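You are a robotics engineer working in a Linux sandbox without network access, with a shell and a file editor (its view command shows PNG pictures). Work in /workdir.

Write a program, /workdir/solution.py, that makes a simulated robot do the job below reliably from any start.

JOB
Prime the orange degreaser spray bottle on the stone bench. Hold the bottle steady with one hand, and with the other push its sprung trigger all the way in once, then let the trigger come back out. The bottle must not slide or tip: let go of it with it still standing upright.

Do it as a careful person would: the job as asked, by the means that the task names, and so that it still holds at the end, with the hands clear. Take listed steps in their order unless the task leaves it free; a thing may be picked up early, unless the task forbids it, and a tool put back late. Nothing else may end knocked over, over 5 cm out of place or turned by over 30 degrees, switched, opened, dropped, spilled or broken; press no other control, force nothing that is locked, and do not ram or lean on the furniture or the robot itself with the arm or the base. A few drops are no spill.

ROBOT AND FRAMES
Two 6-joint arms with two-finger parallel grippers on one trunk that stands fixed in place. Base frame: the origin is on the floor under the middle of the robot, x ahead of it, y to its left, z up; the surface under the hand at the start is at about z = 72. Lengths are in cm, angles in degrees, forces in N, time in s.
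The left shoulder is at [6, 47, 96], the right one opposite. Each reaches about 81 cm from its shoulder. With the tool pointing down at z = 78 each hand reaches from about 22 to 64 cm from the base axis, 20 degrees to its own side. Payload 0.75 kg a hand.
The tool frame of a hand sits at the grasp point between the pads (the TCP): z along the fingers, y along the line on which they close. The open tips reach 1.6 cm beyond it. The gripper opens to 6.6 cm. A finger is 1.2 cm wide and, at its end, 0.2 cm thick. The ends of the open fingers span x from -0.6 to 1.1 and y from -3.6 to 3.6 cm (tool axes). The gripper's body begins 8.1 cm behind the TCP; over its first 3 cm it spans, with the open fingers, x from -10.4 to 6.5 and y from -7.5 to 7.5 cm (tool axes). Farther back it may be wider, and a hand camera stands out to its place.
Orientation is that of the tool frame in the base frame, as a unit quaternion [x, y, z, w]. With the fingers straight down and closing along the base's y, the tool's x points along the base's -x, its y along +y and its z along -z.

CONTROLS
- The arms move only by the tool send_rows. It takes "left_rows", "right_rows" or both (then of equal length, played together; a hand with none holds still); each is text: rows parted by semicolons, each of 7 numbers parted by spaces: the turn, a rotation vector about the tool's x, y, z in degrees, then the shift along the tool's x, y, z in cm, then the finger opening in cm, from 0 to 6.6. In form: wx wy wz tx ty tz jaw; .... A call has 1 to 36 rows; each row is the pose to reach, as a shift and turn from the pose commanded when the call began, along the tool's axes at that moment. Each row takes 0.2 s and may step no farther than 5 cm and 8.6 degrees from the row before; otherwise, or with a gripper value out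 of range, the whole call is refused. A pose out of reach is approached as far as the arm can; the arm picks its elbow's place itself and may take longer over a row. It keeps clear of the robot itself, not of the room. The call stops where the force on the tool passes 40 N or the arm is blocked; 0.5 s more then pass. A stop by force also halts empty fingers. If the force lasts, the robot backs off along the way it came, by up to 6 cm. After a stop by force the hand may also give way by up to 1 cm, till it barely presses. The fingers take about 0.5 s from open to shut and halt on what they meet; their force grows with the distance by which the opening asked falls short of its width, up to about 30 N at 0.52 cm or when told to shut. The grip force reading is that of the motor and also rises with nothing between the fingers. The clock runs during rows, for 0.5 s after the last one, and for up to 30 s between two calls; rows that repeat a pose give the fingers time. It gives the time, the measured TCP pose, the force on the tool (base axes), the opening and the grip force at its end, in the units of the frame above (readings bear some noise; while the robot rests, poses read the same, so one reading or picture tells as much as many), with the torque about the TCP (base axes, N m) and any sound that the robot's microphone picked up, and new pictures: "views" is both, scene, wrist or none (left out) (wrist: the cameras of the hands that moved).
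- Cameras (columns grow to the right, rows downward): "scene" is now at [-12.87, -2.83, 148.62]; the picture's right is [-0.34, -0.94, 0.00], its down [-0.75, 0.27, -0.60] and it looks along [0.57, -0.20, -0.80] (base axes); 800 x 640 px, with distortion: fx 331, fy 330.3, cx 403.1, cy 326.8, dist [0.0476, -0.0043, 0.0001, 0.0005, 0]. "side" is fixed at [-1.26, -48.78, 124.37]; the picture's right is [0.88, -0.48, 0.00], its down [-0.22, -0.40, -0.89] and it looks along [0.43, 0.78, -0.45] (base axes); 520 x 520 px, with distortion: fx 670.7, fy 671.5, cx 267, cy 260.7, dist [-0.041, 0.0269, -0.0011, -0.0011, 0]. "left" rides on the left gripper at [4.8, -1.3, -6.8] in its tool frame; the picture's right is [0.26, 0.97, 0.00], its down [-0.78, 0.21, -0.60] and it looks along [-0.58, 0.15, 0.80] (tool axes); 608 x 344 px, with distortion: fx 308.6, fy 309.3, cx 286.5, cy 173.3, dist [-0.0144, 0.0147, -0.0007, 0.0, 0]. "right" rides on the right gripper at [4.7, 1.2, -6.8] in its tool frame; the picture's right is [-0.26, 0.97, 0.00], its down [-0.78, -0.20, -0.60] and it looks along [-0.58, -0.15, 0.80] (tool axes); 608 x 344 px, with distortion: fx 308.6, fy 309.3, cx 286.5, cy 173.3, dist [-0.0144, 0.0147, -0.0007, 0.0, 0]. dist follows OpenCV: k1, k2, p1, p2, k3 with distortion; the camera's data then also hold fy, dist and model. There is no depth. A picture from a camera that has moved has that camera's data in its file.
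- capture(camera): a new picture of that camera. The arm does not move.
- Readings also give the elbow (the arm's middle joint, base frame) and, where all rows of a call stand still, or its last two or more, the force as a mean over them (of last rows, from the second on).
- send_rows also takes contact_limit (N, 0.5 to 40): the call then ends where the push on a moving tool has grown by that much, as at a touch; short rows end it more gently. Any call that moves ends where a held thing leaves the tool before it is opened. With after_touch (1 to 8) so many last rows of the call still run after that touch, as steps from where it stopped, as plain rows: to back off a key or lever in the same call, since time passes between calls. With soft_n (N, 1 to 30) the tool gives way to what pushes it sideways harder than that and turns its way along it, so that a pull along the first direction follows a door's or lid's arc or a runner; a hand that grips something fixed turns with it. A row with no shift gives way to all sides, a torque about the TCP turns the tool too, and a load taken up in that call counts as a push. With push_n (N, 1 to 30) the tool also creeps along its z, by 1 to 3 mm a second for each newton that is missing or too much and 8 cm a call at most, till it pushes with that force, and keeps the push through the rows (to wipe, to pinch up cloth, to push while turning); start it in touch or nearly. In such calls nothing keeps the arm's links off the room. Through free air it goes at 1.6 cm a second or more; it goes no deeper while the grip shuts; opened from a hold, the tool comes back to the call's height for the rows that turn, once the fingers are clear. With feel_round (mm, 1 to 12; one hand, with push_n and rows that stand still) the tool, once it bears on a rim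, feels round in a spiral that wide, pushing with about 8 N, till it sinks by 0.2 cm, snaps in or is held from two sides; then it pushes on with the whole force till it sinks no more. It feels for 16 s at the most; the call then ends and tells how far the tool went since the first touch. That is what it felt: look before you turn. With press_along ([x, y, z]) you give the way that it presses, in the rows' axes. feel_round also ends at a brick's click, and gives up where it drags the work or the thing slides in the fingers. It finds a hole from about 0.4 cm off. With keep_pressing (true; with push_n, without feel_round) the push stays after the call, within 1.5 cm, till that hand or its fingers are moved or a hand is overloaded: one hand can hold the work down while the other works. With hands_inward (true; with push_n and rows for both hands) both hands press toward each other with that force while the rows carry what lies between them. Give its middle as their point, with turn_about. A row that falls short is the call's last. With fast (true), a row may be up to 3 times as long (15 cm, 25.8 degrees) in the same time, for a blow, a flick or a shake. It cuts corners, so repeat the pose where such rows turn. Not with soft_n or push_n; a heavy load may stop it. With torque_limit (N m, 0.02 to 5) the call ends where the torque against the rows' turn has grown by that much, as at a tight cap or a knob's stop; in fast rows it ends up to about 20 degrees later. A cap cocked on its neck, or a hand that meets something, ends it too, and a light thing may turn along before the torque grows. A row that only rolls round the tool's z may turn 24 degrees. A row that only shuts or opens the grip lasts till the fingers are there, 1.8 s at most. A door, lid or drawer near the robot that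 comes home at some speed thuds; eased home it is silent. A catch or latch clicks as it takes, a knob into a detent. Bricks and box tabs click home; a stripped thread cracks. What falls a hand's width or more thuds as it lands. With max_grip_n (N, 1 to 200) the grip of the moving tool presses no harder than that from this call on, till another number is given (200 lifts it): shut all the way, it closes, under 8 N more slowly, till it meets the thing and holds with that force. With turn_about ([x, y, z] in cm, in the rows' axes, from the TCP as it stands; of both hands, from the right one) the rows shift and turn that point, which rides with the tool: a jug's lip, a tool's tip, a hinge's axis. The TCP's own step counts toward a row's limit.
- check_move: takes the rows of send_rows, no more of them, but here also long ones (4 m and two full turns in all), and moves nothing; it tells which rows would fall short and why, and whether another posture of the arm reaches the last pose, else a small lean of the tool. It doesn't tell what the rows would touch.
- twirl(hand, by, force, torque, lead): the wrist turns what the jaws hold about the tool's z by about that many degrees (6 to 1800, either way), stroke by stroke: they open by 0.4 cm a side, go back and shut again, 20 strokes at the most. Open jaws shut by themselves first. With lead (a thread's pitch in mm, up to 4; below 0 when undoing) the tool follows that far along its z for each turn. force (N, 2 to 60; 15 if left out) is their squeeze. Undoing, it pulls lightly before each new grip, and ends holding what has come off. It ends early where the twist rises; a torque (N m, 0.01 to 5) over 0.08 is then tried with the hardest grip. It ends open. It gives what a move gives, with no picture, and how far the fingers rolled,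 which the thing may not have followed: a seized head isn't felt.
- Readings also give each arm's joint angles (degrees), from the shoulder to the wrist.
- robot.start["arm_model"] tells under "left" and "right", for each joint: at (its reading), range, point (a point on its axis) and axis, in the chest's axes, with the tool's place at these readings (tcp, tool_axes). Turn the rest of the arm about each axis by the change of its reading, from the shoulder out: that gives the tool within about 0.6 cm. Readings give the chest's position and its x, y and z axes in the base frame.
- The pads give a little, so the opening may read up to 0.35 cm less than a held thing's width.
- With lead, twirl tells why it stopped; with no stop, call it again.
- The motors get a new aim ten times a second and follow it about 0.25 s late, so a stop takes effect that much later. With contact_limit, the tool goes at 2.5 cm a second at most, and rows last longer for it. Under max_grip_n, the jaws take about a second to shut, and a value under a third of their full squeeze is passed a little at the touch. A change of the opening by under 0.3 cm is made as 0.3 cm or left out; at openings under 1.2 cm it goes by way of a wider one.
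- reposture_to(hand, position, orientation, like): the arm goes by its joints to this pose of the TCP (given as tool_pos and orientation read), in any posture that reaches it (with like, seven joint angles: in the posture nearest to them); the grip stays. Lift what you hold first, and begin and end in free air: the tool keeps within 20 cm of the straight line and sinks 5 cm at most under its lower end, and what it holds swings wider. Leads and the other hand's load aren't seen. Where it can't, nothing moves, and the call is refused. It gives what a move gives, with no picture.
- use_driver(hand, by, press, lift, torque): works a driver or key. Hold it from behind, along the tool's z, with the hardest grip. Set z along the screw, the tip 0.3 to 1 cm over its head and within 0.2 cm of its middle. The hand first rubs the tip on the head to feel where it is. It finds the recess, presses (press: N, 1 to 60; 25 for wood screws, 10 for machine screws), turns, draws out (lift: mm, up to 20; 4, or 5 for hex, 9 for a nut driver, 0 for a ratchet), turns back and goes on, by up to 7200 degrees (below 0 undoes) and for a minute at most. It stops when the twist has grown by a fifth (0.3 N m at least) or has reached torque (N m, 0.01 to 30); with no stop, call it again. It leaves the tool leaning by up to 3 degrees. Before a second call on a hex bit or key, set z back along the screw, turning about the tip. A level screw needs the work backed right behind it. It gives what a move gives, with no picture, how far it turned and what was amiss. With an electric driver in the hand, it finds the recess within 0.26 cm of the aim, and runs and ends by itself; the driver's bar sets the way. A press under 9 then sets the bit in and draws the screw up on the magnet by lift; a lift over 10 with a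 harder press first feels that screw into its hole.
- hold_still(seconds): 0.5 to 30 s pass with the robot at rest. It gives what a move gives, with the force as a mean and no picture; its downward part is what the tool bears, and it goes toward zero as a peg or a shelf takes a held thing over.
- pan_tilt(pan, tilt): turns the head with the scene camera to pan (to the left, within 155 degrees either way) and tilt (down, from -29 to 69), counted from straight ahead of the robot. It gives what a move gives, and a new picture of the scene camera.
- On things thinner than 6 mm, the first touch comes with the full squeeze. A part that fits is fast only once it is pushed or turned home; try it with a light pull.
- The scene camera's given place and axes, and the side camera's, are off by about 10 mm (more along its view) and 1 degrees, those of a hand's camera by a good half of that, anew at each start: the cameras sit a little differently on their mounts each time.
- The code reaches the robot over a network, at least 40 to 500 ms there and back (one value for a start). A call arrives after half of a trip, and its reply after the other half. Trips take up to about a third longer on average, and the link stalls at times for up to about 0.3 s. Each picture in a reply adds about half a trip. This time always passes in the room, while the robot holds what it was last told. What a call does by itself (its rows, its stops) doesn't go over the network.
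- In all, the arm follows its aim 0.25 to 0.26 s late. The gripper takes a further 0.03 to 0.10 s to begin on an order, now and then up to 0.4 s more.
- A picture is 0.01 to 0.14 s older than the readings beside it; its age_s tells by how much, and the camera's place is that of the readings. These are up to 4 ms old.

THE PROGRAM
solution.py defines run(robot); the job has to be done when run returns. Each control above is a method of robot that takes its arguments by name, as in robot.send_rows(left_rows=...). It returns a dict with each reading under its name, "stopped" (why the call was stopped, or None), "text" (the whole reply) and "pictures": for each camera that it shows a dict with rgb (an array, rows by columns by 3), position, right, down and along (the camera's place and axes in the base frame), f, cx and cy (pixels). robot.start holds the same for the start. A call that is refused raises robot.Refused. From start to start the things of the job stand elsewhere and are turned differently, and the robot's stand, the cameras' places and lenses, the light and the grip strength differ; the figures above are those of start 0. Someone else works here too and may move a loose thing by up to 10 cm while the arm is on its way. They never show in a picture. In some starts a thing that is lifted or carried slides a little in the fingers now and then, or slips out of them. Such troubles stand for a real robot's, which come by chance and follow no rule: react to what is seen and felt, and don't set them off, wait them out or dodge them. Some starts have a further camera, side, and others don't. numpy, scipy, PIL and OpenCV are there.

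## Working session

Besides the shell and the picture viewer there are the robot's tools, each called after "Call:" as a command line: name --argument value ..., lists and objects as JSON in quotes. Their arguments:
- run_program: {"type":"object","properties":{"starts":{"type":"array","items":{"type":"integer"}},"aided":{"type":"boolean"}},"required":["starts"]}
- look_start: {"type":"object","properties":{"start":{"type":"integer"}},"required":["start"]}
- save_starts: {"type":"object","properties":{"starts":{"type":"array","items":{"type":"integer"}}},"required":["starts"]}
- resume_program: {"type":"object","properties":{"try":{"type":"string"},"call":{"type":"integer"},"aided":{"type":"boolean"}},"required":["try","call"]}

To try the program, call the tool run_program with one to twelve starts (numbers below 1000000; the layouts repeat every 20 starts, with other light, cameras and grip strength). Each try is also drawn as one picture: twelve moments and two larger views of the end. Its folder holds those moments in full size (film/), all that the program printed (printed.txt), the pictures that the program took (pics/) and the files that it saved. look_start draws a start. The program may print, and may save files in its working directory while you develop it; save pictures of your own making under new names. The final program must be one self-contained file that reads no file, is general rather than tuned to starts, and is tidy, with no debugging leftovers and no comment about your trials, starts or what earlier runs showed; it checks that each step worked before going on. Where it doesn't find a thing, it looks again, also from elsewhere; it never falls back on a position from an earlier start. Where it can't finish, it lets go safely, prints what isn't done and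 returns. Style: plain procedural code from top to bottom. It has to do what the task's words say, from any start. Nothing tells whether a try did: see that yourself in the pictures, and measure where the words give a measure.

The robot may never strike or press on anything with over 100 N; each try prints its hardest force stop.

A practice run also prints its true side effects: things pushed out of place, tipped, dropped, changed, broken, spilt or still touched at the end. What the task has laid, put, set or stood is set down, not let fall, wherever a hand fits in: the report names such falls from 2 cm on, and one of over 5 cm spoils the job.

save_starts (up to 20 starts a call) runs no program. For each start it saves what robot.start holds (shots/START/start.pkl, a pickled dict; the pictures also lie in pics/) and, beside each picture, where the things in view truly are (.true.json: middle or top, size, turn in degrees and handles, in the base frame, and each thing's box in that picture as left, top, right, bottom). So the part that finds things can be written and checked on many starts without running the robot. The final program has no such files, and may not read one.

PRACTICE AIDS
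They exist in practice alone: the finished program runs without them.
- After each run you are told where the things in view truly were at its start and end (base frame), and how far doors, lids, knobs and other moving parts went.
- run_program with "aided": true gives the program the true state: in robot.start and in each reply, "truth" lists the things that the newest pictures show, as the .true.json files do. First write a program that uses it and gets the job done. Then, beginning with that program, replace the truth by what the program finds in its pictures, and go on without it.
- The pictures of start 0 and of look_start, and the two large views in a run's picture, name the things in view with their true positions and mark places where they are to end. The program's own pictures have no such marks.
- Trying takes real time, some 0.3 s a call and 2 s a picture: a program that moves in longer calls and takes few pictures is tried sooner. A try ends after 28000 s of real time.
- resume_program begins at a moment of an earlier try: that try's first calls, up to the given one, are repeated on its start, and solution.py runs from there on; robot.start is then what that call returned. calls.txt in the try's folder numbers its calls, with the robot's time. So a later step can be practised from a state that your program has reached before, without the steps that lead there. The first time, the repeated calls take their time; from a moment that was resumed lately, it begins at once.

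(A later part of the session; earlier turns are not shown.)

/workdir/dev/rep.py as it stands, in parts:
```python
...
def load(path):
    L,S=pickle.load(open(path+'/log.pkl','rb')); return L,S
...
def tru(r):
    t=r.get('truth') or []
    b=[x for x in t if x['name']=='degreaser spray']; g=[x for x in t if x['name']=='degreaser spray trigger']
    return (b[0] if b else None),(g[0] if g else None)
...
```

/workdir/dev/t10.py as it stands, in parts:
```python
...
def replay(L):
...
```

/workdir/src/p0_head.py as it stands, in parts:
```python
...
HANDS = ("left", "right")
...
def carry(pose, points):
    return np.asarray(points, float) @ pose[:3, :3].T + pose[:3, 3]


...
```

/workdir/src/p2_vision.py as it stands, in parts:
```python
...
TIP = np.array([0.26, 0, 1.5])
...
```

Call:
run_program --starts '[0,6,3,18]' --aided true

```text
start 0: the program ran to its end; ended at 114 s after 75 calls; force stops 0; side effects: none; picture: runs/006_start0/film.png
truly, at the start (base frame, cm): degreaser spray middle [35.0, -2.3, 83.2], turned 165.0 degrees; degreaser spray trigger middle [38.0, -3.1, 90.0], turned to -0.0 degrees (shut 0.0, open 20.0); cover bolt middle [45.0, 20.4, 72.4], turned -26.0 degrees; pliers middle [51.7, -11.8, 72.8], turned 160.0 degrees; flat screwdriver middle [54.8, 1.0, 73.1], turned -24.0 degrees; bent holding rod middle [53.9, 15.6, 72.3], turned -152.0 degrees; cover bolt middle [47.0, 27.4, 72.4], turned 51.0 degrees; small ring spanner middle [54.8, -8.3, 72.4], turned 157.0 degrees; flywheel nut middle [52.5, 23.5, 72.5], turned -70.0 degrees; long ring spanner middle [57.7, -6.8, 72.4], turned 156.0 degrees; puller bolt middle [65.5, 12.5, 77.9], turned to 0.0 degrees (shut 0.0, open 1440.0); puller spindle middle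 [65.5, 12.5, 75.6], slid to 0.0 (shut 0.0, open 0.6); flywheel puller middle [65.5, 12.5, 74.0], turned -90.0 degrees; short t-spanner middle [63.2, 6.4, 73.0], turned -117.0 degrees; long t-spanner middle [62.5, 4.1, 72.7], turned -115.0 degrees
truly, at the end (base frame, cm): degreaser spray middle [34.4, -2.6, 83.2], turned 165.0 degrees; degreaser spray trigger middle [37.4, -3.4, 90.0], turned to -0.0 degrees (shut 0.0, open 20.0); cover bolt middle [47.0, 27.4, 72.4], turned 51.0 degrees; cover bolt middle [45.0, 20.4, 72.4], turned -26.0 degrees; flywheel nut middle [52.5, 23.5, 72.5], turned -70.0 degrees; cover bolt middle [45.6, 53.9, 72.4], turned -9.0 degrees; bent holding rod middle [53.9, 15.6, 72.3], turned -152.0 degrees; magneto cover middle [61.0, 39.3, 74.6], turned -104.0 degrees; pliers middle [51.7, -11.8, 72.8], turned 160.0 degrees
truly, parts that move: degreaser spray trigger turns from 0 (shut) to 20 (open) degrees: -0 at the start, -0 to 20 on the way, -0 at the end; puller bolt turns from 0 (shut) to 1440 (open) degrees: 0 at the start, 0 to 0 on the way, 0 at the end; puller spindle slides from 0 (shut) to 6 (open) mm: 0 at the start, 0 to 0 on the way, 0 at the end

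start 6: the program ran to its end; ended at 89 s after 66 calls; force stops 1, the hardest at 40 N; side effects: degreaser is still touched; degreaser trigger is still touched; picture: runs/006_start6/film.png
truly, at the start (base frame, cm): degreaser spray middle [37.4, 2.1, 83.2], turned 47.0 degrees; degreaser spray trigger middle [35.3, -0.2, 90.0], turned to -0.0 degrees (shut 0.0, open 20.0); cover bolt middle [45.0, 20.4, 72.4], turned -26.0 degrees; cover bolt middle [47.0, 27.4, 72.4], turned 51.0 degrees; flywheel nut middle [52.5, 23.5, 72.5], turned -70.0 degrees; bent holding rod middle [53.9, 15.6, 72.3], turned -152.0 degrees; flat screwdriver middle [54.8, 1.0, 73.1], turned -24.0 degrees; puller bolt middle [65.5, 12.5, 77.9], turned to 0.0 degrees (shut 0.0, open 1440.0); pliers middle [51.7, -11.8, 72.8], turned 160.0 degrees; puller spindle middle [65.5, 12.5, 75.6], slid to 0.0 (shut 0.0, open 0.6); small ring spanner middle [54.9, -8.2, 72.4], turned 157.0 degrees; flywheel puller middle [65.5, 12.5, 74.0], turned -90.0 degrees; long ring spanner middle [57.7, -6.8, 72.4], turned 156.0 degrees; magneto cover middle [61.0, 39.3, 74.6], turned -104.0 degrees; short t-spanner middle [63.2, 6.4, 73.0], turned -117.0 degrees; long t-spanner middle [62.5, 4.2, 72.7], turned -115.0 degrees
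truly, at the end (base frame, cm): degreaser spray middle [38.0, 2.6, 83.3], turned 48.0 degrees; degreaser spray trigger middle [36.3, 0.6, 90.0], turned to 10.7 degrees (shut 0.0, open 20.0); flat screwdriver middle [54.8, 1.0, 73.1], turned -24.0 degrees; small ring spanner middle [54.9, -8.2, 72.4], turned 157.0 degrees; pliers middle [51.7, -11.8, 72.8], turned 160.0 degrees; long ring spanner middle [57.7, -6.8, 72.4], turned 156.0 degrees; cover bolt middle [45.0, 20.4, 72.4], turned -26.0 degrees; bent holding rod middle [53.9, 15.6, 72.3], turned -152.0 degrees; short t-spanner middle [63.2, 6.4, 73.0], turned -117.0 degrees; long t-spanner middle [62.5, 4.2, 72.7], turned -115.0 degrees; puller bolt middle [65.5, 12.5, 77.9], turned to 0.0 degrees (shut 0.0, open 1440.0); flywheel nut middle [52.5, 23.5, 72.5], turned -70.0 degrees; puller spindle middle [65.5, 12.5, 75.6], slid to 0.0 (shut 0.0, open 0.6); cover bolt middle [47.0, 27.4, 72.4], turned 51.0 degrees; flywheel puller middle [65.5, 12.5, 74.0], turned -90.0 degrees; cover bolt middle [69.4, 27.1, 72.4], turned 91.0 degrees
truly, parts that move: degreaser spray trigger turns from 0 (shut) to 20 (open) degrees: -0 at the start, -0 to 20 on the way, 10.7 at the end; puller bolt turns from 0 (shut) to 1440 (open) degrees: 0 at the start, 0 to 0 on the way, 0 at the end; puller spindle slides from 0 (shut) to 6 (open) mm: 0 at the start, 0 to 0 on the way, 0 at the end
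Traceback (most recent call last):
  File "solution.py", line 765, in run
    try: _run(_Spy(robot))
         ~~~~^^^^^^^^^^^^^
  File "solution.py", line 734, in _run
    push_trigger(bot, holder, pusher, push[-1])
    ~~~~~~~~~~~~^^^^^^^^^^^^^^^^^^^^^^^^^^^^^^^
  File "solution.py", line 709, in push_trigger
    play(bot, {hand: [aim] for hand, aim in aims.items()})
    ~~~~^^^^^^^^^^^^^^^^^^^^^^^^^^^^^^^^^^^^^^^^^^^^^^^^^^
  File "solution.py", line 465, in play
    raise Trouble(f"a move of the {' and '.join(paths)} hand fell short: {hitch}")
<run_path>.Trouble: a move of the right and left hand fell short: stopped in row 1 (right hand): the force on the tool passed its limit at 40 N (the readings are from after the stop); the commanded pose is now the measured one

start 3: the program ran to its end; ended at 122 s after 77 calls; force stops 0; side effects: none; picture: runs/006_start3/film.png
truly, at the start (base frame, cm): degreaser spray middle [49.2, 10.9, 83.2], turned 57.0 degrees; degreaser spray trigger middle [47.6, 8.3, 90.0], turned to -0.0 degrees (shut 0.0, open 20.0); cover bolt middle [55.0, 25.4, 72.4], turned -26.0 degrees; cover bolt middle [57.0, 32.4, 72.4], turned 51.0 degrees; flywheel nut middle [62.5, 28.5, 72.5], turned -70.0 degrees; bent holding rod middle [63.9, 20.6, 72.3], turned -152.0 degrees; magneto cover middle [71.0, 44.3, 74.6], turned -104.0 degrees; puller bolt middle [75.5, 17.5, 77.9], turned to 0.0 degrees (shut 0.0, open 1440.0); cover bolt middle [55.6, 58.9, 72.4], turned -9.0 degrees; puller spindle middle [75.5, 17.5, 75.6], slid to 0.0 (shut 0.0, open 0.6); pliers middle [61.7, -6.8, 72.8], turned 160.0 degrees; flat screwdriver middle [64.8, 6.0, 73.1], turned -24.0 degrees; flywheel puller middle [75.5, 17.5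, 74.0], turned -90.0 degrees; small ring spanner middle [64.8, -3.3, 72.4], turned 157.0 degrees; cover bolt middle [79.4, 32.1, 72.4], turned 91.0 degrees; cover bolt middle [60.0, 61.8, 72.4], turned -49.0 degrees
truly, at the end (base frame, cm): degreaser spray middle [49.0, 11.0, 83.2], turned 57.0 degrees; degreaser spray trigger middle [47.3, 8.4, 90.0], turned to -0.0 degrees (shut 0.0, open 20.0); cover bolt middle [55.0, 25.4, 72.4], turned -26.0 degrees; cover bolt middle [57.0, 32.4, 72.4], turned 51.0 degrees
truly, parts that move: degreaser spray trigger turns from 0 (shut) to 20 (open) degrees: -0 at the start, -0 to 20 on the way, -0 at the end; puller bolt turns from 0 (shut) to 1440 (open) degrees: 0 at the start, 0 to 0 on the way, 0 at the end; puller spindle slides from 0 (shut) to 6 (open) mm: 0 at the start, 0 to 0 on the way, 0 at the end

start 18: the program ran to its end; ended at 110 s after 74 calls; force stops 0; side effects: none; picture: runs/006_start18/film.png
truly, at the start (base frame, cm): degreaser spray middle [34.5, -3.0, 83.2], turned 43.0 degrees; degreaser spray trigger middle [32.3, -5.1, 90.0], turned to -0.0 degrees (shut 0.0, open 20.0); cover bolt middle [50.0, 20.4, 72.4], turned -26.0 degrees; pliers middle [56.7, -11.8, 72.8], turned 160.0 degrees; cover bolt middle [52.0, 27.4, 72.4], turned 51.0 degrees; small ring spanner middle [59.8, -8.3, 72.4], turned 157.0 degrees; flywheel nut middle [57.5, 23.5, 72.5], turned -70.0 degrees; long ring spanner middle [62.7, -6.8, 72.4], turned 156.0 degrees; bent holding rod middle [58.9, 15.6, 72.3], turned -152.0 degrees; flat screwdriver middle [59.8, 1.0, 73.1], turned -24.0 degrees
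truly, at the end (base frame, cm): degreaser spray middle [34.7, -2.9, 83.2], turned 43.0 degrees; degreaser spray trigger middle [32.5, -5.0, 90.0], turned to -0.0 degrees (shut 0.0, open 20.0); flat screwdriver middle [59.8, 1.0, 73.1], turned -24.0 degrees; cover bolt middle [50.0, 20.4, 72.4], turned -26.0 degrees; bent holding rod middle [58.9, 15.6, 72.3], turned -152.0 degrees; small ring spanner middle [59.8, -8.3, 72.4], turned 157.0 degrees; pliers middle [56.7, -11.8, 72.8], turned 160.0 degrees; long ring spanner middle [62.7, -6.8, 72.4], turned 156.0 degrees; puller bolt middle [70.5, 12.5, 77.9], turned to 0.0 degrees (shut 0.0, open 1440.0); flywheel nut middle [57.5, 23.5, 72.5], turned -70.0 degrees; cover bolt middle [52.0, 27.4, 72.4], turned 51.0 degrees; short t-spanner middle [68.2, 6.4, 73.0], turned -117.0 degrees; flywheel puller middle [70.5, 12.5, 74.0], turned -90.0 degrees; long t-spanner middle [67.5, 4.1, 72.7], turned -115.0 degrees
truly, parts that move: degreaser spray trigger turns from 0 (shut) to 20 (open) degrees: -0 at the start, -0 to 20 on the way, -0 at the end; puller bolt turns from 0 (shut) to 1440 (open) degrees: 0 at the start, 0 to 0 on the way, 0 at the end
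ry: _run(_Spy(robot))
         ~~~~^^^^^^^^^^^^^
  File "solution.py", line 743, in _run
    settle(bot, holder, holder["bottle"] @ pose)
    ~~~~~~^^^^^^^^^^^^^^^^^^^^^^^^^^^^^^^^^^^^^^
  File "solution.py", line 498, in settle
    send(bot, arm, straight(arm["aim"], aim_for(bot, arm, goal), stride))
                                        ~~~~~~~^^^^^^^^^^^^^^^^
  File "solution.py", line 491, in aim_for
    want, now, aim = (angles_at(bot, arm, pose) for pose in (goal, here(bot, arm), arm["aim"]))
    ^^^^^^^^^^^^^^
  File "solution.py", line 491, in <genexpr>
    want, now, aim = (angles_at(bot, arm, pose) for pose in (goal, here(bot, arm), arm["aim"]))
                      ~~~~~~~~~^^^^^^^^^^^^^^^^
  File "solution.py", line 446, in angles_at
    raise Trouble(f"the {arm['hand']} arm cannot reach where it has to go")
<run_path>.Trouble: the left arm cannot reach where it has to go
```

```bash
cd /workdir/dev; python rep.py 006_start0 18 66 | cut -c1-175; python rep.py 006_start6 18 | cut -c1-175
```

```text
18 34 set_jaw>send l [33.53, -0.89, 93.18] F [ 2 -7  2] 2.38 
19    SEE l q 0.89 tip [-0.46  0.02 19.87] jump [-0.09  0.23  0.04] [-0.7  0.  -0.2]   | [35.0, -2.2, 83.3] y165 t1 g-0.0
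20 36 send l [33.63, -0.97, 93.17] F [ 2 -8  6] 2.38 
21    SEE l q 0.89 tip [-0.46  0.01 19.88] jump [ 0.13 -0.05 -0.02] [ 0.3  0.4 -0.2]   | [35.1, -2.2, 83.3] y165 t1 g-0.0
22 40 swing>send r [38.48, -16.3, 97.79] F [-12  -4   2] 6.6 
23    SEE r q 0.84 tip [  8.28 -11.31  27.19] jump [ 0.57 -2.02 -2.99] [-4.9 -2.8 -0.8]   | [35.1, -2.2, 83.3] y165 t1 g-0.0
24 44 settle>send r [37.23, -12.38, 90.94] F [-6 -4  3] 6.6 
25    SEE r q 0.87 tip [ 6.1  -7.46 20.23] jump [-0.45  0.18  0.47] [ 0.3 -0.2  0.1]   | [35.1, -2.2, 83.3] y165 t1 g-0.0
26 47 settle>send r [36.38, -9.25, 88.57] F [-10  -8   4] 6.6 
27    SEE r q 0.87 tip [ 4.61 -4.63 17.96] jump [-0.24  0.15  0.18] [-0.2 -0.2  0.2]   | [35.1, -2.2, 83.3] y165 t1 g-0.0
28 49 settle>send r [35.53, -7.18, 87.35] F [-10  -8   5] 6.6 
29    SEE r q 0.85 tip [ 3.26 -2.86 16.82] jump [-0.08  0.12  0.17] [ 0.1 -0.2  0. ]   | [35.1, -2.2, 83.3] y165 t1 g-0.0
30 51 settle>send r [34.91, -5.48, 86.77] F [-9 -8  5] 6.6 
31    SEE r q 0.81 tip [ 2.33 -1.37 16.31] jump [-0.03  0.05  0.13] [-0. -0.  0.]   | [35.1, -2.2, 83.3] y165 t1 g-0.0
32 53 relax>send r [35.0, -5.45, 86.77] F [-3 -3  1] 6.6 
33    SEE r q 0.81 tip [ 2.32 -1.38 16.28] jump [0. 0. 0.] [-0.  0. -0.] [0.25 0.96]  | [35.1, -2.2, 83.3] y165 t1 g-0.0
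34 55 push_trigger l [33.6, -0.94, 93.17] F [ 1 -3  3] 2.38 
35    SEE r q 0.83 tip [ 1.84 -1.47 15.92] jump [-0.1   0.03  0.03] [-0.  -0.1  0.1] [0.   0.97]  | [35.1, -2.2, 83.3] y165 t1 g-0.0
36 58 push_trigger l [33.6, -0.94, 93.17] F [ 0 -3  3] 2.38 
37    SEE r q 0.84 tip [ 1.68 -1.57 15.86] jump [ 0.01  0.01 -0.  ] [ 0.  -0.1  0.1] [0.   0.97]  | [35.1, -2.2, 83.3] y165 t1 g-0.0
38 60 push_trigger l [33.58, -0.94, 93.17] F [ 0 -2  3] 2.38 
39    SEE r q 0.84 tip [ 1.68 -1.58 15.93] jump [-0.03 -0.02 -0.01] [-0.  0.  0.] [0.   0.97]  | [35.0, -2.2, 83.3] y165 t1 g-0.0
40 62 push_trigger l [33.54, -0.94, 93.16] F [-2  0  3] 2.38 
41    SEE r q 0.85 tip [ 1.66 -1.59 16.  ] jump [-0.07 -0.01 -0.01] [ 0.1  0.  -0.1] [0.   0.96]  | [35.0, -2.2, 83.3] y165 t0 g-0.0
42 65 push_trigger l [33.5, -0.94, 93.16] F [0 0 3] 2.38 
43    SEE r q 0.83 tip [ 1.65 -1.57 16.  ] jump [-0. -0.  0.] [ 0.  -0.3 -0. ] [0.   0.97]  | [35.0, -2.2, 83.3] y165 t0 g0.0
44 67 push_trigger l [33.47, -0.95, 93.19] F [-5  8  3] 2.38 
45    SEE r q 0.82 tip [ 1.31 -1.59 15.94] jump [-0.08 -0.01  0.02] [-0.  0.  0.] [5.25 0.91]  | [35.0, -2.2, 83.3] y165 t0 g5.5
46 69 push_trigger l [33.37, -0.96, 93.18] F [-12  17   0] 2.38 
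47    SEE r q 0.81 tip [ 1.12 -1.61 15.9 ] jump [-0.14 -0.02  0.01] [-0.   0.2  0.1] [8.25 0.89]  | [34.8, -2.2, 83.3] y165 t0 g8.6
48 71 push_trigger l [33.33, -0.97, 93.19] F [-13  20   1] 2.38 
49    SEE r q 0.81 tip [ 1.07 -1.55 15.98] jump [-0.04  0.03 -0.01] [-0.2  0.2  0.4] [9.25 0.88]  | [34.8, -2.2, 83.3] y165 t1 g9.8
50 74 push_trigger l [33.38, -0.97, 93.2] F [-14  19   3] 2.38 
51    SEE r q 0.83 tip [ 0.53 -1.52 15.93] jump [ 0.08 -0.01  0.05] [ 0.1  0.3 -0.1] [18.    0.89]  | [34.8, -2.2, 83.3] y165 t1 g17.6
52 76 push_trigger l [33.51, -0.93, 93.21] F [-17  23   2] 2.38 
53    SEE r q 0.85 tip [ 0.47 -1.51 15.91] jump [0.14 0.07 0.  ] [-0.2  0.1  0.2] [19.   0.9]  | [34.9, -2.2, 83.3] y165 t1 g18.8
54 78 push_trigger l [33.61, -0.93, 93.22] F [-17  23   1] 2.38 
55    SEE r q 0.86 tip [ 0.39 -1.54 15.95] jump [ 0.    0.04 -0.02] [ 0.1  0.1 -0. ] [20.25  0.93]  | [34.9, -2.2, 83.3] y165 t1 g20.0
56 80 push_trigger l [33.58, -0.96, 93.22] F [-16  21   3] 2.38 
57    SEE r q 0.85 tip [ 0.37 -1.51 15.95] jump [-0.01 -0.08 -0.01] [ 0.   0.1 -0.3] [20.25  0.9 ]  | [34.9, -2.2, 83.3] y165 t1 g20.0
58 85 push_trigger l [33.06, -1.21, 93.2] F [-2 -4  6] 2.38 
59 86 settle>send r [35.04, -5.46, 86.73] F [-12  -8   4] 6.6 
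60    SEE r q 0.81 tip [ 2.8  -0.98 16.2 ] jump [-0.2  -0.42 -0.04] [ 0.3 -0.3 -0.3] [0.25 0.97]  | [34.5, -2.5, 83.3] y165 t1 g-0.0
61 88 settle>send r [34.75, -7.36, 87.11] F [10  8 -8] 6.6 
62 90 settle>send r [35.33, -9.02, 88.95] F [11  9 -8] 6.6 
63 91 settle>send r [35.87, -12.01, 92.15] F [12  8 -6] 6.6 
64 93 settle>send r [37.29, -17.14, 96.97] F [-2  1 -8] 6.6 
65 97 swing>send r [30.08, -32.22, 104.41] F [ 2  0 -8] 6.6 
66 98 relax>send l [33.08, -1.18, 93.19] F [ 1 -5  2] 2.38 
18 29 settle>send l [38.53, 3.34, 91.89] F [12 -8 -1] 6.6 
19    SEE l q 0.89 tip [-0.44 -0.03 19.74] jump [ 0.02 -0.03 -0.02] [ 0.1  0.1 -0.1]   | [37.4, 2.1, 83.2] y47 t0 g-0.0
20 31 settle>send l [38.63, 3.26, 92.11] F [-5  4 -7] 6.6 
21    SEE l q 0.88 tip [-0.48  0.16 20.  ] jump [ 0.01 -0.01  0.  ] [-0.2 -0.  -0.3]   | [37.4, 2.1, 83.2] y47 t0 g-0.0
22 32 settle>send l [38.53, 3.24, 92.62] F [-6  4 -7] 6.6 
23    SEE l q 0.93 tip [-0.41  0.06 20.51] jump [-0.04  0.04  0.02] [-0.2  0.   0.3]   | [37.4, 2.1, 83.2] y47 t0 g-0.0
24 34 settle>send l [38.69, 3.36, 92.51] F [12 -9 -3] 6.6 
25    SEE l q 0.92 tip [-0.61  0.05 20.3 ] jump [-0.01 -0.    0.01] [ 0.1  0.  -0. ]   | [37.4, 2.1, 83.2] y47 t0 g-0.0
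26 36 relax>send l [38.69, 3.38, 92.5] F [0 0 1] 6.6 
27 41 set_jaw>send l [38.71, 3.37, 92.46] F [0 0 2] 2.41 
28 43 set_jaw>send l [38.71, 3.37, 92.46] F [1 0 1] 2.38 
29    SEE l q 0.90 tip [-0.65  0.02 20.27] jump [ 0.04  0.05 -0.01] [-0.1 -0.2 -0. ]   | [37.4, 2.1, 83.2] y47 t0 g-0.0
30 45 send l [38.71, 3.37, 92.46] F [1 1 6] 2.38 
31    SEE l q 0.90 tip [-0.66  0.02 20.27] jump [0. 0. 0.] [-0.1 -0.1 -0. ]   | [37.4, 2.1, 83.2] y47 t0 g-0.0
32 50 swing>send r [39.58, -13.76, 97.83] F [-14  -6   3] 6.6 
33    SEE r q 0.91 tip [10.17 10.06 24.86] jump [-1.45  1.84  1.02] [-1.6  0.3  0.1]   | [37.4, 2.0, 83.2] y47 t0 g-0.0
34 52 settle>send r [42.39, -14.19, 98.02] F [-17  -4   0] 6.6 
35    SEE r q 0.91 tip [ 8.58 12.37 25.17] jump [0.01 0.   0.  ] [-0.   0.   0.2]   | [37.5, 2.0, 83.2] y47 t0 g-0.0
36 56 settle>send r [40.8, -8.48, 94.13] F [-14 -10   3] 6.6 
37    SEE r q 0.89 tip [ 5.6   7.34 21.34] jump [-0.02  0.03 -0.24] [-0.  -0.3  0.3]   | [37.5, 2.0, 83.2] y47 t0 g-0.0
38 58 settle>send r [39.75, -5.46, 91.11] F [-14 -10   4] 6.6 
39    SEE r q 0.88 tip [ 4.17  4.54 18.38] jump [-0.05  0.05 -0.18] [ 0.2 -0.   0.3]   | [37.5, 2.0, 83.2] y47 t0 g-0.0
40 60 settle>send r [39.32, -3.53, 89.67] F [-14 -10   5] 6.6 
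41    SEE r q 0.85 tip [ 3.05  2.96 17.  ] jump [ 0.   -0.02 -0.09] [ 0.1 -0.1  0.3]   | [37.5, 2.0, 83.2] y47 t0 g-0.0
42 62 settle>send r [38.82, -1.87, 89.09] F [-14 -11   4] 6.6 
43    SEE r q 0.82 tip [ 2.17  1.55 16.44] jump [-0.02 -0.06 -0.07] [-0.  -0.2 -0.1]   | [37.5, 2.0, 83.2] y47 t0 g-0.0
44 64 relax>send r [38.86, -1.82, 89.1] F [-7 -3  2] 6.6 
45    SEE r q 0.82 tip [ 2.14  1.54 16.46] jump [-0. -0. -0.] [ 0.1 -0.1 -0. ] [0.   0.82]  | [37.5, 2.0, 83.2] y47 t0 g-0.0
46 67 push_trigger l [38.74, 3.34, 92.45] F [1 2 5] 2.38 
47    SEE r q 0.83 tip [ 1.82  1.47 16.52] jump [-0.01 -0.03 -0.01] [-0.  0. -0.] [0.   0.82]  | [37.5, 2.0, 83.2] y47 t0 g-0.0
48 69 push_trigger l [38.75, 3.36, 92.45] F [2 1 5] 2.38 
49    SEE r q 0.82 tip [ 1.75  1.38 16.31] jump [-0.02  0.01  0.  ] [-0.  -0.1  0. ] [-0.25  0.85]  | [37.5, 2.0, 83.2] y47 t0 g0.0
50 71 push_trigger l [38.76, 3.37, 92.45] F [1 2 5] 2.38 
51    SEE r q 0.80 tip [ 1.56  1.39 16.23] jump [-0.03 -0.   -0.01] [ 0.  -0.1  0.1] [2.75 0.73]  | [37.5, 2.0, 83.2] y47 t0 g3.4
52 73 push_trigger l [38.83, 3.41, 92.45] F [1 3 6] 2.38 
53    SEE r q 0.79 tip [ 1.37  1.42 16.23] jump [-0.08 -0.   -0.  ] [ 0.  -0.2 -0.3] [7.   0.62]  | [37.5, 2.1, 83.3] y47 t0 g6.6
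54 76 push_trigger l [38.86, 3.42, 92.45] F [-2  6  5] 2.38 
55    SEE r q 0.75 tip [ 1.22  1.44 16.21] jump [-0.02 -0.01  0.03] [-0.4  0.   0. ] [9.5  0.65]  | [37.5, 2.1, 83.3] y47 t0 g9.0
56 78 push_trigger l [38.88, 3.43, 92.46] F [0 5 6] 2.38 
57    SEE r q 0.76 tip [ 0.99  1.46 16.17] jump [-0.04  0.01 -0.01] [-0.2 -0.2  0.1] [13.25  0.65]  | [37.5, 2.1, 83.3] y47 t0 g13.0
58 80 push_trigger l [38.89, 3.43, 92.47] F [16 -6  8] 2.38 
59    SEE r q 0.81 tip [ 0.73  1.46 16.17] jump [-0.01 -0.   -0.01] [ 0.6  0.1 -0.4] [17.    0.68]  | [37.6, 2.1, 83.3] y47 t0 g16.8
60 82 push_trigger l [38.9, 3.44, 92.47] F [16 -4  8] 2.38 
61    SEE r q 0.81 tip [ 0.66  1.45 16.2 ] jump [-0.03 -0.02 -0.01] [ 0.1  0.  -0.1] [18.    0.71]  | [37.6, 2.1, 83.3] y47 t0 g17.8
62 84 push_trigger l [38.91, 3.44, 92.47] F [22 -7 10] 2.38 
63    SEE r q 0.80 tip [ 0.52  1.47 16.19] jump [-0.09  0.04  0.01] [-0.1 -0.1 -0.1] [20.25  0.72]  | [37.6, 2.1, 83.3] y47 t1 g20.0
64 86 push_trigger l [39.0, 3.52, 92.46] F [22 -3  9] 2.38 
65    SEE r q 0.86 tip [ 0.39  1.34 15.99] jump [0.03 0.04 0.11] [-0.1  0.  -0.3] [21.    0.87]  | [37.6, 2.1, 83.3] y47 t1 g20.0
66 89 push_trigger l [39.32, 3.94, 92.49] F [-6  9 -1] 2.38 stopped in row 1 (right hand): the force on the tool passed its limit at 40 N (the readings are from after the stop
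```

View /workdir/tmp/z0.png

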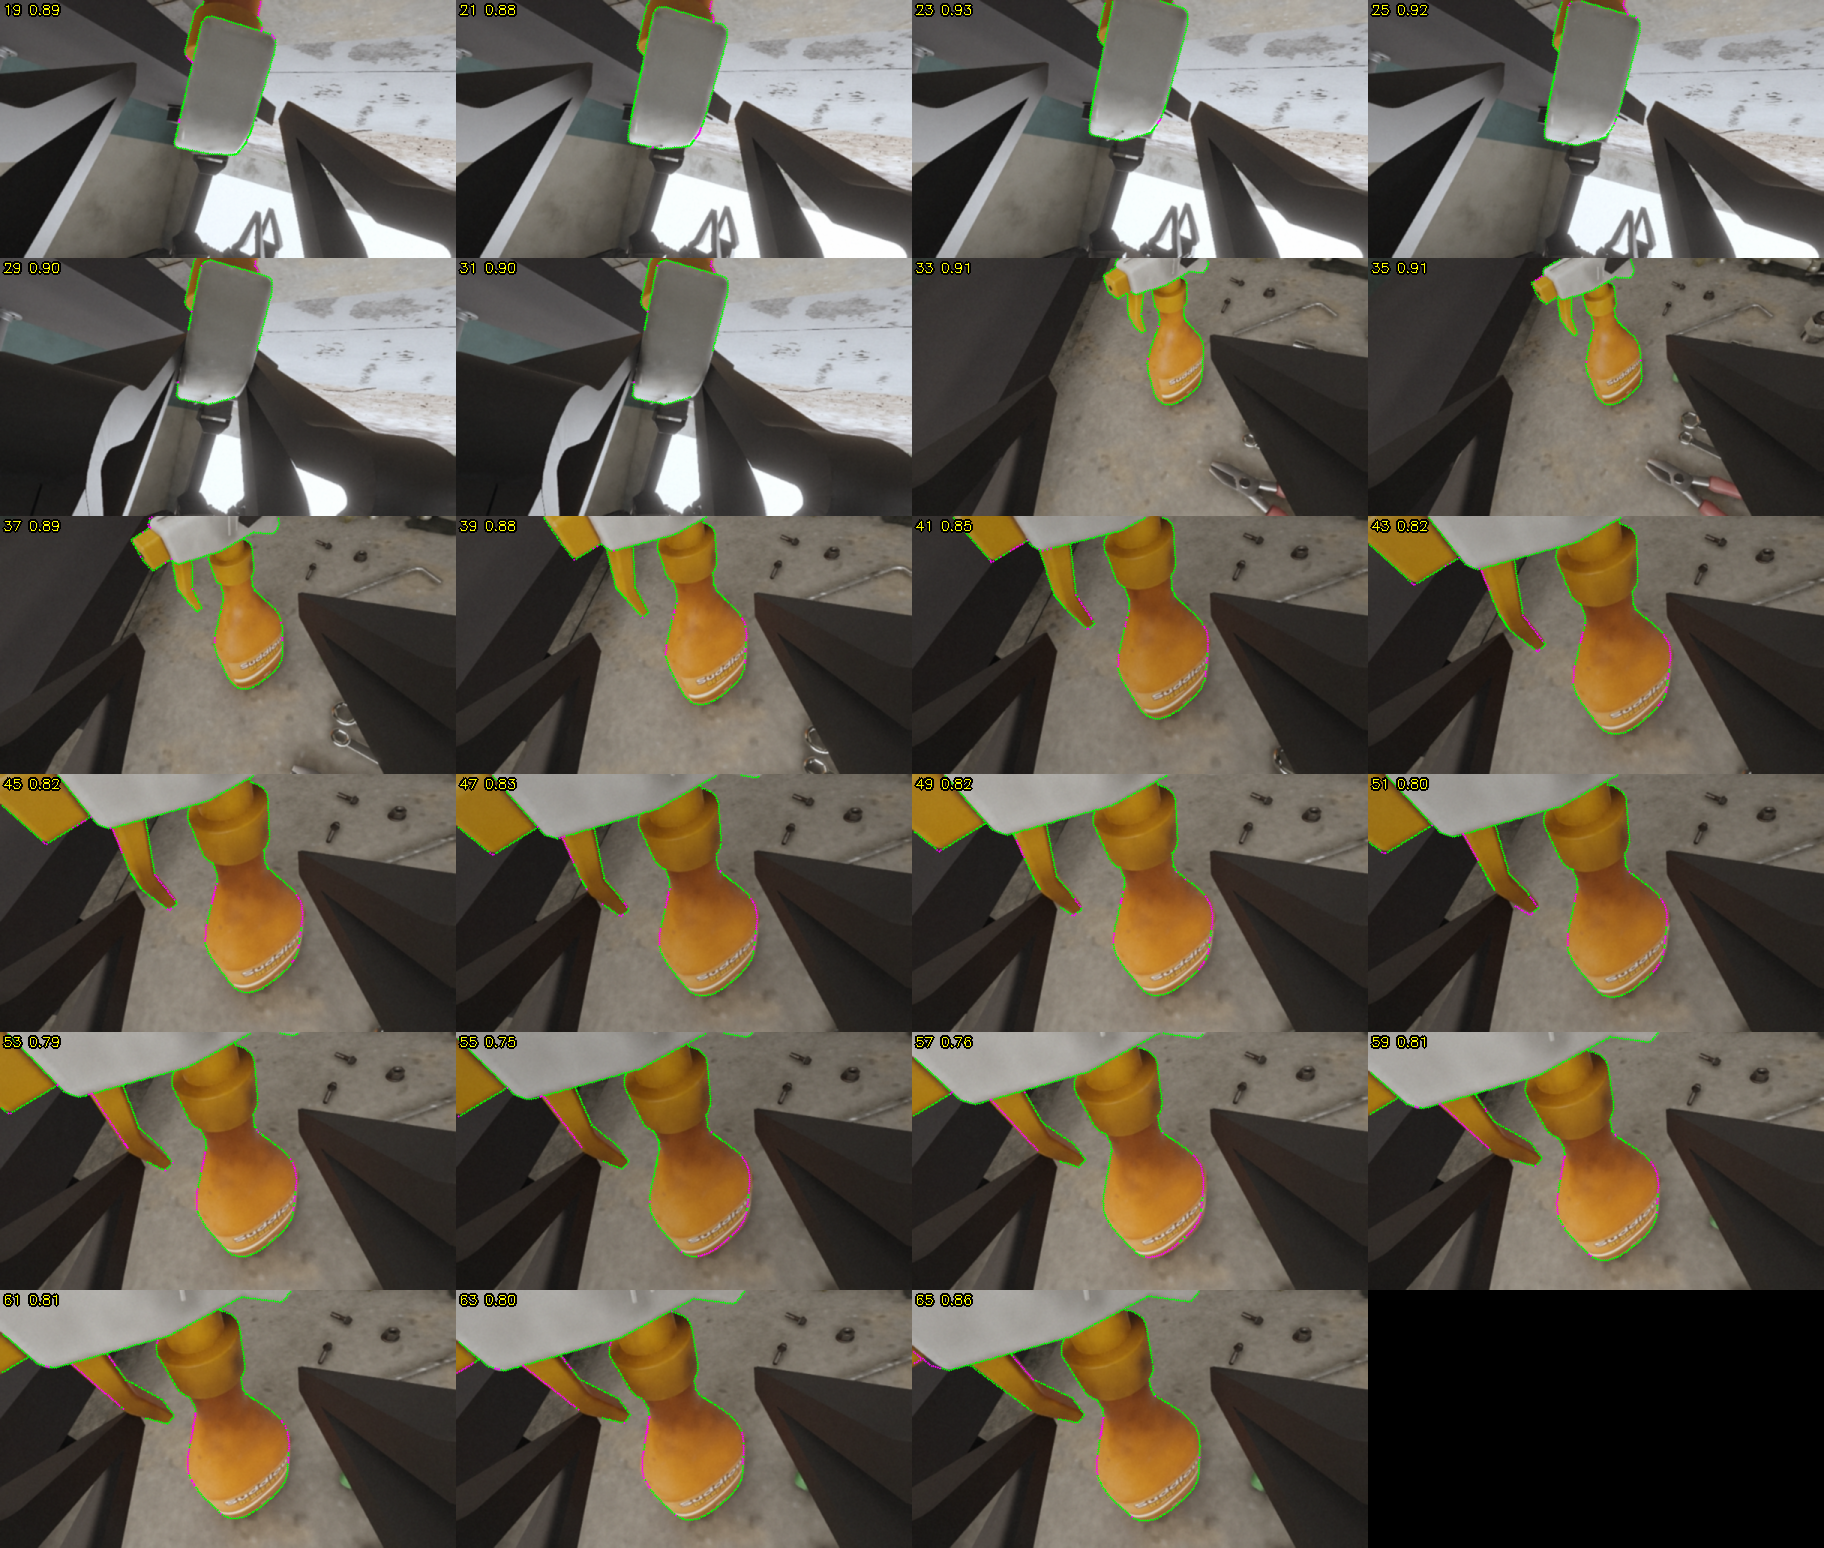

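```bash
cd /workdir/dev; python rep.py 006_start0 5 19 | cut -c1-175; cat > t11.py <<'E'
from t10 import *
for run in sys.argv[1:]:
  for path in sorted(glob.glob('/workdir/runs/'+run+'_*')):
    L,S=load(path); print(path); byc={s['call']-1:s for s in S}
    for i,(st,name,kw,r) in enumerate(L):
        if i in byc and byc[i]['extra'] is not None:
            s=byc[i]; h=s['hand']; o=[x for x in HANDS if x!=h][0]; b,g=tru(r)
            print(i,'pusher |F| %.0f'%norm(r[h+'_wrist_force']),'holder |F| %.0f'%norm(r[o+'_wrist_force']),r[o+'_tool_pos'],'tip',carry(inv(s['pose'])@s['mount'],TIP),'q %.2f'%s['share'],s['extra'],g and g['now'],b and (b['centre'],b['tilt']))
E
python t11.py 006 | tail -42
```

```text
5 pan_tilt  | [35.0, -2.3, 83.2] y165 t0 g-0.0
6 13 swing>send l [20.55, 2.94, 104.27] F [-2 14 -3] 6.6 
7    SEE l q 0.79 tip [-14.05   0.86  31.96] jump [ 1.54 -0.27 -0.99] [ 1.2 -0.6  0.4]   | [35.0, -2.3, 83.2] y165 t0 g-0.0
8 17 settle>send l [25.86, 0.77, 99.68] F [-5 15 -2] 6.6 
9    SEE l q 0.82 tip [-8.31  0.13 27.03] jump [-0.01 -0.07  0.29] [ 0.  0. -0.]   | [35.0, -2.3, 83.2] y165 t0 g-0.0
10 20 settle>send l [29.55, -0.05, 97.45] F [-6 15 -2] 6.6 
11    SEE l q 0.84 tip [-4.51  0.09 24.34] jump [-0.21 -0.08  0.32] [-0.8  1.1 -0.4]   | [35.0, -2.3, 83.2] y165 t0 g-0.0
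12 22 settle>send l [31.81, -0.67, 95.78] F [-6 16 -1] 6.6 
13    SEE l q 0.84 tip [-2.23 -0.01 22.55] jump [ 0.01 -0.05  0.1 ] [-0.4  0.6 -0.1]   | [35.0, -2.3, 83.2] y165 t0 g-0.0
14 24 settle>send l [33.5, -1.0, 93.34] F [-6 16  1] 6.6 
15    SEE l q 0.90 tip [-0.52  0.12 20.07] jump [ 0.04 -0.03  0.06] [-0.2  0.5  0.1]   | [35.0, -2.3, 83.2] y165 t0 g-0.0
16 26 relax>send l [33.55, -1.01, 93.33] F [ 1 -7  1] 6.6 
17 31 set_jaw>send l [33.52, -0.88, 93.18] F [-4  9  0] 2.4 
18 34 set_jaw>send l [33.53, -0.89, 93.18] F [ 2 -7  2] 2.38 
19    SEE l q 0.89 tip [-0.46  0.02 19.87] jump [-0.09  0.23  0.04] [-0.7  0.  -0.2]   | [35.0, -2.2, 83.3] y165 t1 g-0.0
55 pusher |F| 28 holder |F| 28 [33.6, -0.94, 93.22] tip [ 0.39 -1.54 15.95] q 0.86 [20.25  0.93] 20.0 ([34.9, -2.2, 83.3], 1)
57 pusher |F| 30 holder |F| 26 [33.56, -0.97, 93.23] tip [ 0.37 -1.51 15.95] q 0.85 [20.25  0.9 ] 20.0 ([34.9, -2.2, 83.3], 1)
60 pusher |F| 14 holder |F| 7 [33.07, -1.21, 93.2] tip [ 2.8  -0.98 16.2 ] q 0.81 [0.25 0.97] -0.0 ([34.5, -2.5, 83.3], 1)
/workdir/runs/006_start18
39 pusher |F| 2 holder |F| 6 [36.32, -1.13, 93.46] tip [ 2.07  1.55 16.34] q 0.78 [0.  0.8] -0.0 ([34.5, -3.0, 83.2], 0)
41 pusher |F| 12 holder |F| 5 [36.32, -1.14, 93.46] tip [ 1.85  1.39 16.4 ] q 0.80 [0.   0.78] -0.0 ([34.5, -3.0, 83.2], 0)
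43 pusher |F| 15 holder |F| 5 [36.33, -1.13, 93.46] tip [ 1.74  1.33 16.26] q 0.80 [-0.25  0.8 ] -0.0 ([34.5, -3.0, 83.2], 0)
45 pusher |F| 18 holder |F| 21 [36.37, -1.12, 93.45] tip [ 1.6   1.34 16.23] q 0.79 [1.75 0.78] 2.2 ([34.6, -3.0, 83.2], 0)
47 pusher |F| 18 holder |F| 17 [36.51, -1.06, 93.47] tip [ 1.44  1.37 16.2 ] q 0.74 [4.5  0.66] 4.9 ([34.7, -3.0, 83.3], 0)
49 pusher |F| 20 holder |F| 18 [36.55, -1.04, 93.47] tip [ 1.25  1.39 16.16] q 0.73 [9.   0.55] 8.2 ([34.7, -2.9, 83.3], 0)
51 pusher |F| 22 holder |F| 27 [36.53, -0.99, 93.44] tip [ 1.1   1.42 16.15] q 0.73 [11.25  0.56] 10.7 ([34.7, -2.9, 83.3], 0)
53 pusher |F| 21 holder |F| 26 [36.53, -0.99, 93.44] tip [ 0.92  1.43 16.15] q 0.74 [14.    0.58] 13.4 ([34.7, -2.9, 83.3], 0)
55 pusher |F| 23 holder |F| 27 [36.5, -1.0, 93.44] tip [ 0.76  1.45 16.14] q 0.74 [16.75  0.58] 16.2 ([34.7, -2.9, 83.3], 0)
57 pusher |F| 24 holder |F| 25 [36.45, -0.98, 93.46] tip [ 0.43  1.35 16.07] q 0.77 [20.75  0.78] 20.0 ([34.7, -2.9, 83.3], 0)
59 pusher |F| 13 holder |F| 25 [36.46, -1.02, 93.45] tip [ 0.32  1.2  15.86] q 0.83 [21.   0.8] 20.0 ([34.7, -2.9, 83.3], 0)
62 pusher |F| 14 holder |F| 25 [36.52, -1.05, 93.45] tip [ 2.42  1.42 16.29] q 0.78 [0.  0.8] -0.0 ([34.7, -2.9, 83.2], 0)
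/workdir/runs/006_start3
37 pusher |F| 1 holder |F| 5 [48.85, 11.84, 94.43] tip [ 2.03 -0.84 16.35] q 0.77 [0.5  0.63] -0.0 ([49.3, 10.9, 83.2], 0)
39 pusher |F| 11 holder |F| 4 [48.83, 11.85, 94.44] tip [ 1.57 -0.88 16.31] q 0.78 [0.5  0.71] -0.0 ([49.3, 10.9, 83.2], 0)
41 pusher |F| 13 holder |F| 5 [48.83, 11.85, 94.44] tip [ 1.51 -0.94 16.24] q 0.76 [0.25 0.71] -0.0 ([49.3, 10.9, 83.2], 0)
43 pusher |F| 12 holder |F| 5 [48.83, 11.85, 94.44] tip [ 1.49 -0.91 16.22] q 0.79 [0.25 0.78] -0.0 ([49.3, 10.9, 83.2], 0)
45 pusher |F| 12 holder |F| 4 [48.81, 11.87, 94.44] tip [ 1.45 -0.9  16.16] q 0.78 [0.75 0.76] 0.3 ([49.3, 11.0, 83.2], 0)
47 pusher |F| 17 holder |F| 11 [48.79, 11.9, 94.44] tip [ 1.29 -0.88 16.14] q 0.78 [3.   0.77] 2.5 ([49.3, 11.0, 83.2], 0)
49 pusher |F| 15 holder |F| 7 [48.79, 11.92, 94.44] tip [ 0.97 -0.9  16.05] q 0.81 [8.   0.92] 7.6 ([49.3, 11.0, 83.2], 0)
51 pusher |F| 18 holder |F| 13 [48.88, 11.94, 94.5] tip [ 0.63 -0.92 15.99] q 0.81 [13.75  0.94] 13.1 ([49.4, 11.1, 83.3], 0)
53 pusher |F| 16 holder |F| 33 [48.93, 12.0, 94.52] tip [ 0.67 -0.9  16.02] q 0.81 [12.75  0.93] 12.2 ([49.5, 11.2, 83.3], 1)
55 pusher |F| 17 holder |F| 35 [48.99, 11.84, 94.49] tip [ 0.38 -0.93 15.91] q 0.81 [17.75  0.95] 17.1 ([49.5, 11.1, 83.3], 1)
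57 pusher |F| 24 holder |F| 35 [48.88, 11.8, 94.48] tip [ 0.17 -0.91 16.01] q 0.77 [20.25  0.96] 20.0 ([49.4, 11.1, 83.3], 1)
59 pusher |F| 29 holder |F| 18 [48.8, 11.83, 94.49] tip [ 0.16 -0.91 16.  ] q 0.77 [20.25  0.95] 20.0 ([49.4, 11.1, 83.3], 1)
62 pusher |F| 13 holder |F| 8 [48.64, 11.98, 94.47] tip [ 2.04 -0.65 16.28] q 0.75 [0.25 0.64] -0.0 ([49.1, 11.2, 83.3], 1)
/workdir/runs/006_start6
45 pusher |F| 8 holder |F| 6 [38.74, 3.34, 92.45] tip [ 2.14  1.54 16.46] q 0.82 [0.   0.82] -0.0 ([37.5, 2.0, 83.2], 0)
47 pusher |F| 21 holder |F| 7 [38.74, 3.35, 92.45] tip [ 1.82  1.47 16.52] q 0.83 [0.   0.82] -0.0 ([37.5, 2.0, 83.2], 0)
49 pusher |F| 19 holder |F| 7 [38.76, 3.36, 92.45] tip [ 1.75  1.38 16.31] q 0.82 [-0.25  0.85] 0.0 ([37.5, 2.0, 83.2], 0)
51 pusher |F| 24 holder |F| 6 [38.77, 3.38, 92.45] tip [ 1.56  1.39 16.23] q 0.80 [2.75 0.73] 3.4 ([37.5, 2.0, 83.2], 0)
53 pusher |F| 24 holder |F| 7 [38.84, 3.41, 92.45] tip [ 1.37  1.42 16.23] q 0.79 [7.   0.62] 6.6 ([37.5, 2.1, 83.3], 0)
55 pusher |F| 26 holder |F| 8 [38.87, 3.42, 92.45] tip [ 1.22  1.44 16.21] q 0.75 [9.5  0.65] 9.0 ([37.5, 2.1, 83.3], 0)
57 pusher |F| 27 holder |F| 8 [38.87, 3.43, 92.47] tip [ 0.99  1.46 16.17] q 0.76 [13.25  0.65] 13.0 ([37.5, 2.1, 83.3], 0)
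59 pusher |F| 29 holder |F| 18 [38.89, 3.44, 92.47] tip [ 0.73  1.46 16.17] q 0.81 [17.    0.68] 16.8 ([37.6, 2.1, 83.3], 0)
61 pusher |F| 26 holder |F| 18 [38.91, 3.44, 92.47] tip [ 0.66  1.45 16.2 ] q 0.81 [18.    0.71] 17.8 ([37.6, 2.1, 83.3], 0)
63 pusher |F| 35 holder |F| 23 [39.0, 3.48, 92.45] tip [ 0.52  1.47 16.19] q 0.80 [20.25  0.72] 20.0 ([37.6, 2.1, 83.3], 1)
65 pusher |F| 34 holder |F| 24 [39.0, 3.53, 92.46] tip [ 0.39  1.34 15.99] q 0.86 [21.    0.87] 20.0 ([37.6, 2.1, 83.3], 1)
```

```bash
cd /workdir/dev; cat > t12.py <<'E'
from t10 import *
D=[]
for path in sorted(glob.glob('/workdir/runs/00[56]_*')):
    L,S=load(path); A,out=replay(L)
    for h in HANDS:
        o=[x for x in out if x[1]==h]; rows=[]
        for p,x in zip(o,o[1:]):
            st=L[x[0]][0]
            dq=x[3]-p[3]
            if x[7] and ('settle' in st or 'swing' in st) and 'push_trigger' not in st and (abs(dq[:3])>0.8).all():
                r=L[x[0]][3]; rows.append((x[6],np.clip(dq/0.5,-1,1),np.array(r[h+'_wrist_force']),x[4]))
        for name in ('pinv','inv3','full','damp'):
            M=[];y=[]
            for J,s,F,lead in rows:
                if name=='pinv': Aa=np.linalg.pinv(J[:3].T)
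                if name=='inv3': Aa=np.hstack([inv(J[:3,:3].T),np.zeros((3,3))])
                if name=='full': Aa=inv(J.T)[:3]
                if name=='damp': Aa=np.linalg.solve(J[:3]@J[:3].T+0.003*np.eye(3),J[:3])
                M.append(-Aa*s); y.append(F)
            M=np.vstack(M); y=np.hstack(y); c=np.linalg.lstsq(M,y,rcond=None)[0]
            print(path[-10:],h[0],name,len(rows),'rms %.1f of %.1f'%(np.std(M@c-y),np.std(y)),c)
E
python t12.py
```

```text
005_start0 l pinv 10 rms 2.2 of 9.0 [  -0.14    1.17    4.8    -0.26    1.25 9249.23]
005_start0 l inv3 10 rms 3.4 of 9.0 [-0.12  1.89  2.53  0.    0.    0.  ]
005_start0 l full 10 rms 1.0 of 9.0 [ 0.24  2.69  1.52  0.85  0.46 -0.1 ]
005_start0 l damp 10 rms 2.1 of 9.0 [  -0.13    1.24    4.98   -0.31    1.3  9687.81]
005_start0 r pinv 7 rms 3.2 of 8.2 [  -0.51    1.62    3.03   -1.61    2.81 -625.49]
005_start0 r inv3 7 rms 3.0 of 8.2 [-0.33  2.38  1.63  0.    0.    0.  ]
005_start0 r full 7 rms 1.5 of 8.2 [ 1.41  3.01  1.35 -0.61 -0.75  0.42]
005_start0 r damp 7 rms 3.2 of 8.2 [  -0.47    1.69    3.17   -1.6     2.94 -741.43]
006_start0 l pinv 9 rms 1.7 of 8.8 [  -0.09    0.21    3.58   -0.19    3.58 2031.68]
006_start0 l inv3 9 rms 3.4 of 8.8 [-0.02  2.16  2.29  0.    0.    0.  ]
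006_start0 l full 9 rms 1.0 of 8.8 [ 0.1   2.86  1.44 -0.38  0.39  0.18]
006_start0 l damp 9 rms 1.7 of 8.8 [  -0.08    0.29    3.71   -0.19    3.68 2221.68]
006_start0 r pinv 9 rms 1.9 of 7.3 [  -0.74    1.32    2.26    0.06    2.61 1485.66]
006_start0 r inv3 9 rms 2.3 of 7.3 [-0.51  2.53  1.53  0.    0.    0.  ]
006_start0 r full 9 rms 1.6 of 7.3 [ 0.26  2.73  1.34 -0.72  1.01 -0.22]
006_start0 r damp 9 rms 1.9 of 7.3 [  -0.72    1.36    2.37    0.1     2.75 1541.8 ]
06_start18 l pinv 7 rms 3.9 of 16.9 [    3.51     4.18    14.5     -3.4      0.24 -1446.8 ]
06_start18 l inv3 7 rms 6.8 of 16.9 [4.09 1.76 2.59 0.   0.   0.  ]
06_start18 l full 7 rms 3.9 of 16.9 [ -2.28   0.8    2.29 -16.25   1.48  -1.58]
06_start18 l damp 7 rms 3.9 of 16.9 [    3.49     4.22    14.74    -3.61    -0.07 -1561.38]
06_start18 r pinv 9 rms 2.5 of 7.1 [   -0.35     2.15     2.61    -0.71     1.95 -3243.23]
06_start18 r inv3 9 rms 2.6 of 7.1 [-0.18  2.29  1.5   0.    0.    0.  ]
06_start18 r full 9 rms 1.4 of 7.1 [ 0.37  2.55  1.55 -0.16  0.39  0.3 ]
06_start18 r damp 9 rms 2.5 of 7.1 [   -0.35     2.23     2.73    -0.65     2.01 -3259.72]
006_start3 l pinv 10 rms 1.3 of 7.7 [  -0.35    1.74    1.97    0.01    2.18 6973.56]
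006_start3 l inv3 10 rms 1.4 of 7.7 [-0.42  2.4   1.83  0.    0.    0.  ]
006_start3 l full 10 rms 1.1 of 7.7 [ 0.5   2.45  1.85 -0.25  0.5   0.48]
006_start3 l damp 10 rms 1.3 of 7.7 [  -0.28    1.81    2.06    0.2     2.29 7547.64]
006_start3 r pinv 3 rms 0.5 of 8.2 [ 0.67  0.22  3.29  0.34  2.58 42.39]
006_start3 r inv3 3 rms 0.5 of 8.2 [0.63 0.34 3.54 0.   0.   0.  ]
006_start3 r full 3 rms 0.3 of 8.2 [ 1.27  6.74 -2.78 -0.67 -4.18  0.55]
006_start3 r damp 3 rms 0.5 of 8.2 [  0.68   0.4    3.52   0.32   2.47 126.29]
006_start6 l pinv 2 rms 0.0 of 17.3 [     1.71     91.35    167.69     -0.37    133.88 -62650.57]
006_start6 l inv3 2 rms 2.4 of 17.3 [ 4.7  -1.    5.12  0.    0.    0.  ]
006_start6 l full 2 rms 1.9 of 17.3 [ 0.25  2.27  1.9   6.64 -0.51  2.92]
006_start6 l damp 2 rms 0.0 of 17.3 [     1.64     94.64    173.52     -0.45    138.47 -64999.15]
006_start6 r pinv 5 rms 3.5 of 7.6 [   0.24    1.6     5.33   -3.56    1.8  -686.67]
006_start6 r inv3 5 rms 3.5 of 7.6 [0.31 1.06 2.82 0.   0.   0.  ]
006_start6 r full 5 rms 0.5 of 7.6 [ 0.24  1.94  2.42  0.09  0.44 -0.04]
006_start6 r damp 5 rms 3.4 of 7.6 [   0.25    1.75    5.58   -3.58    1.82 -835.33]
```

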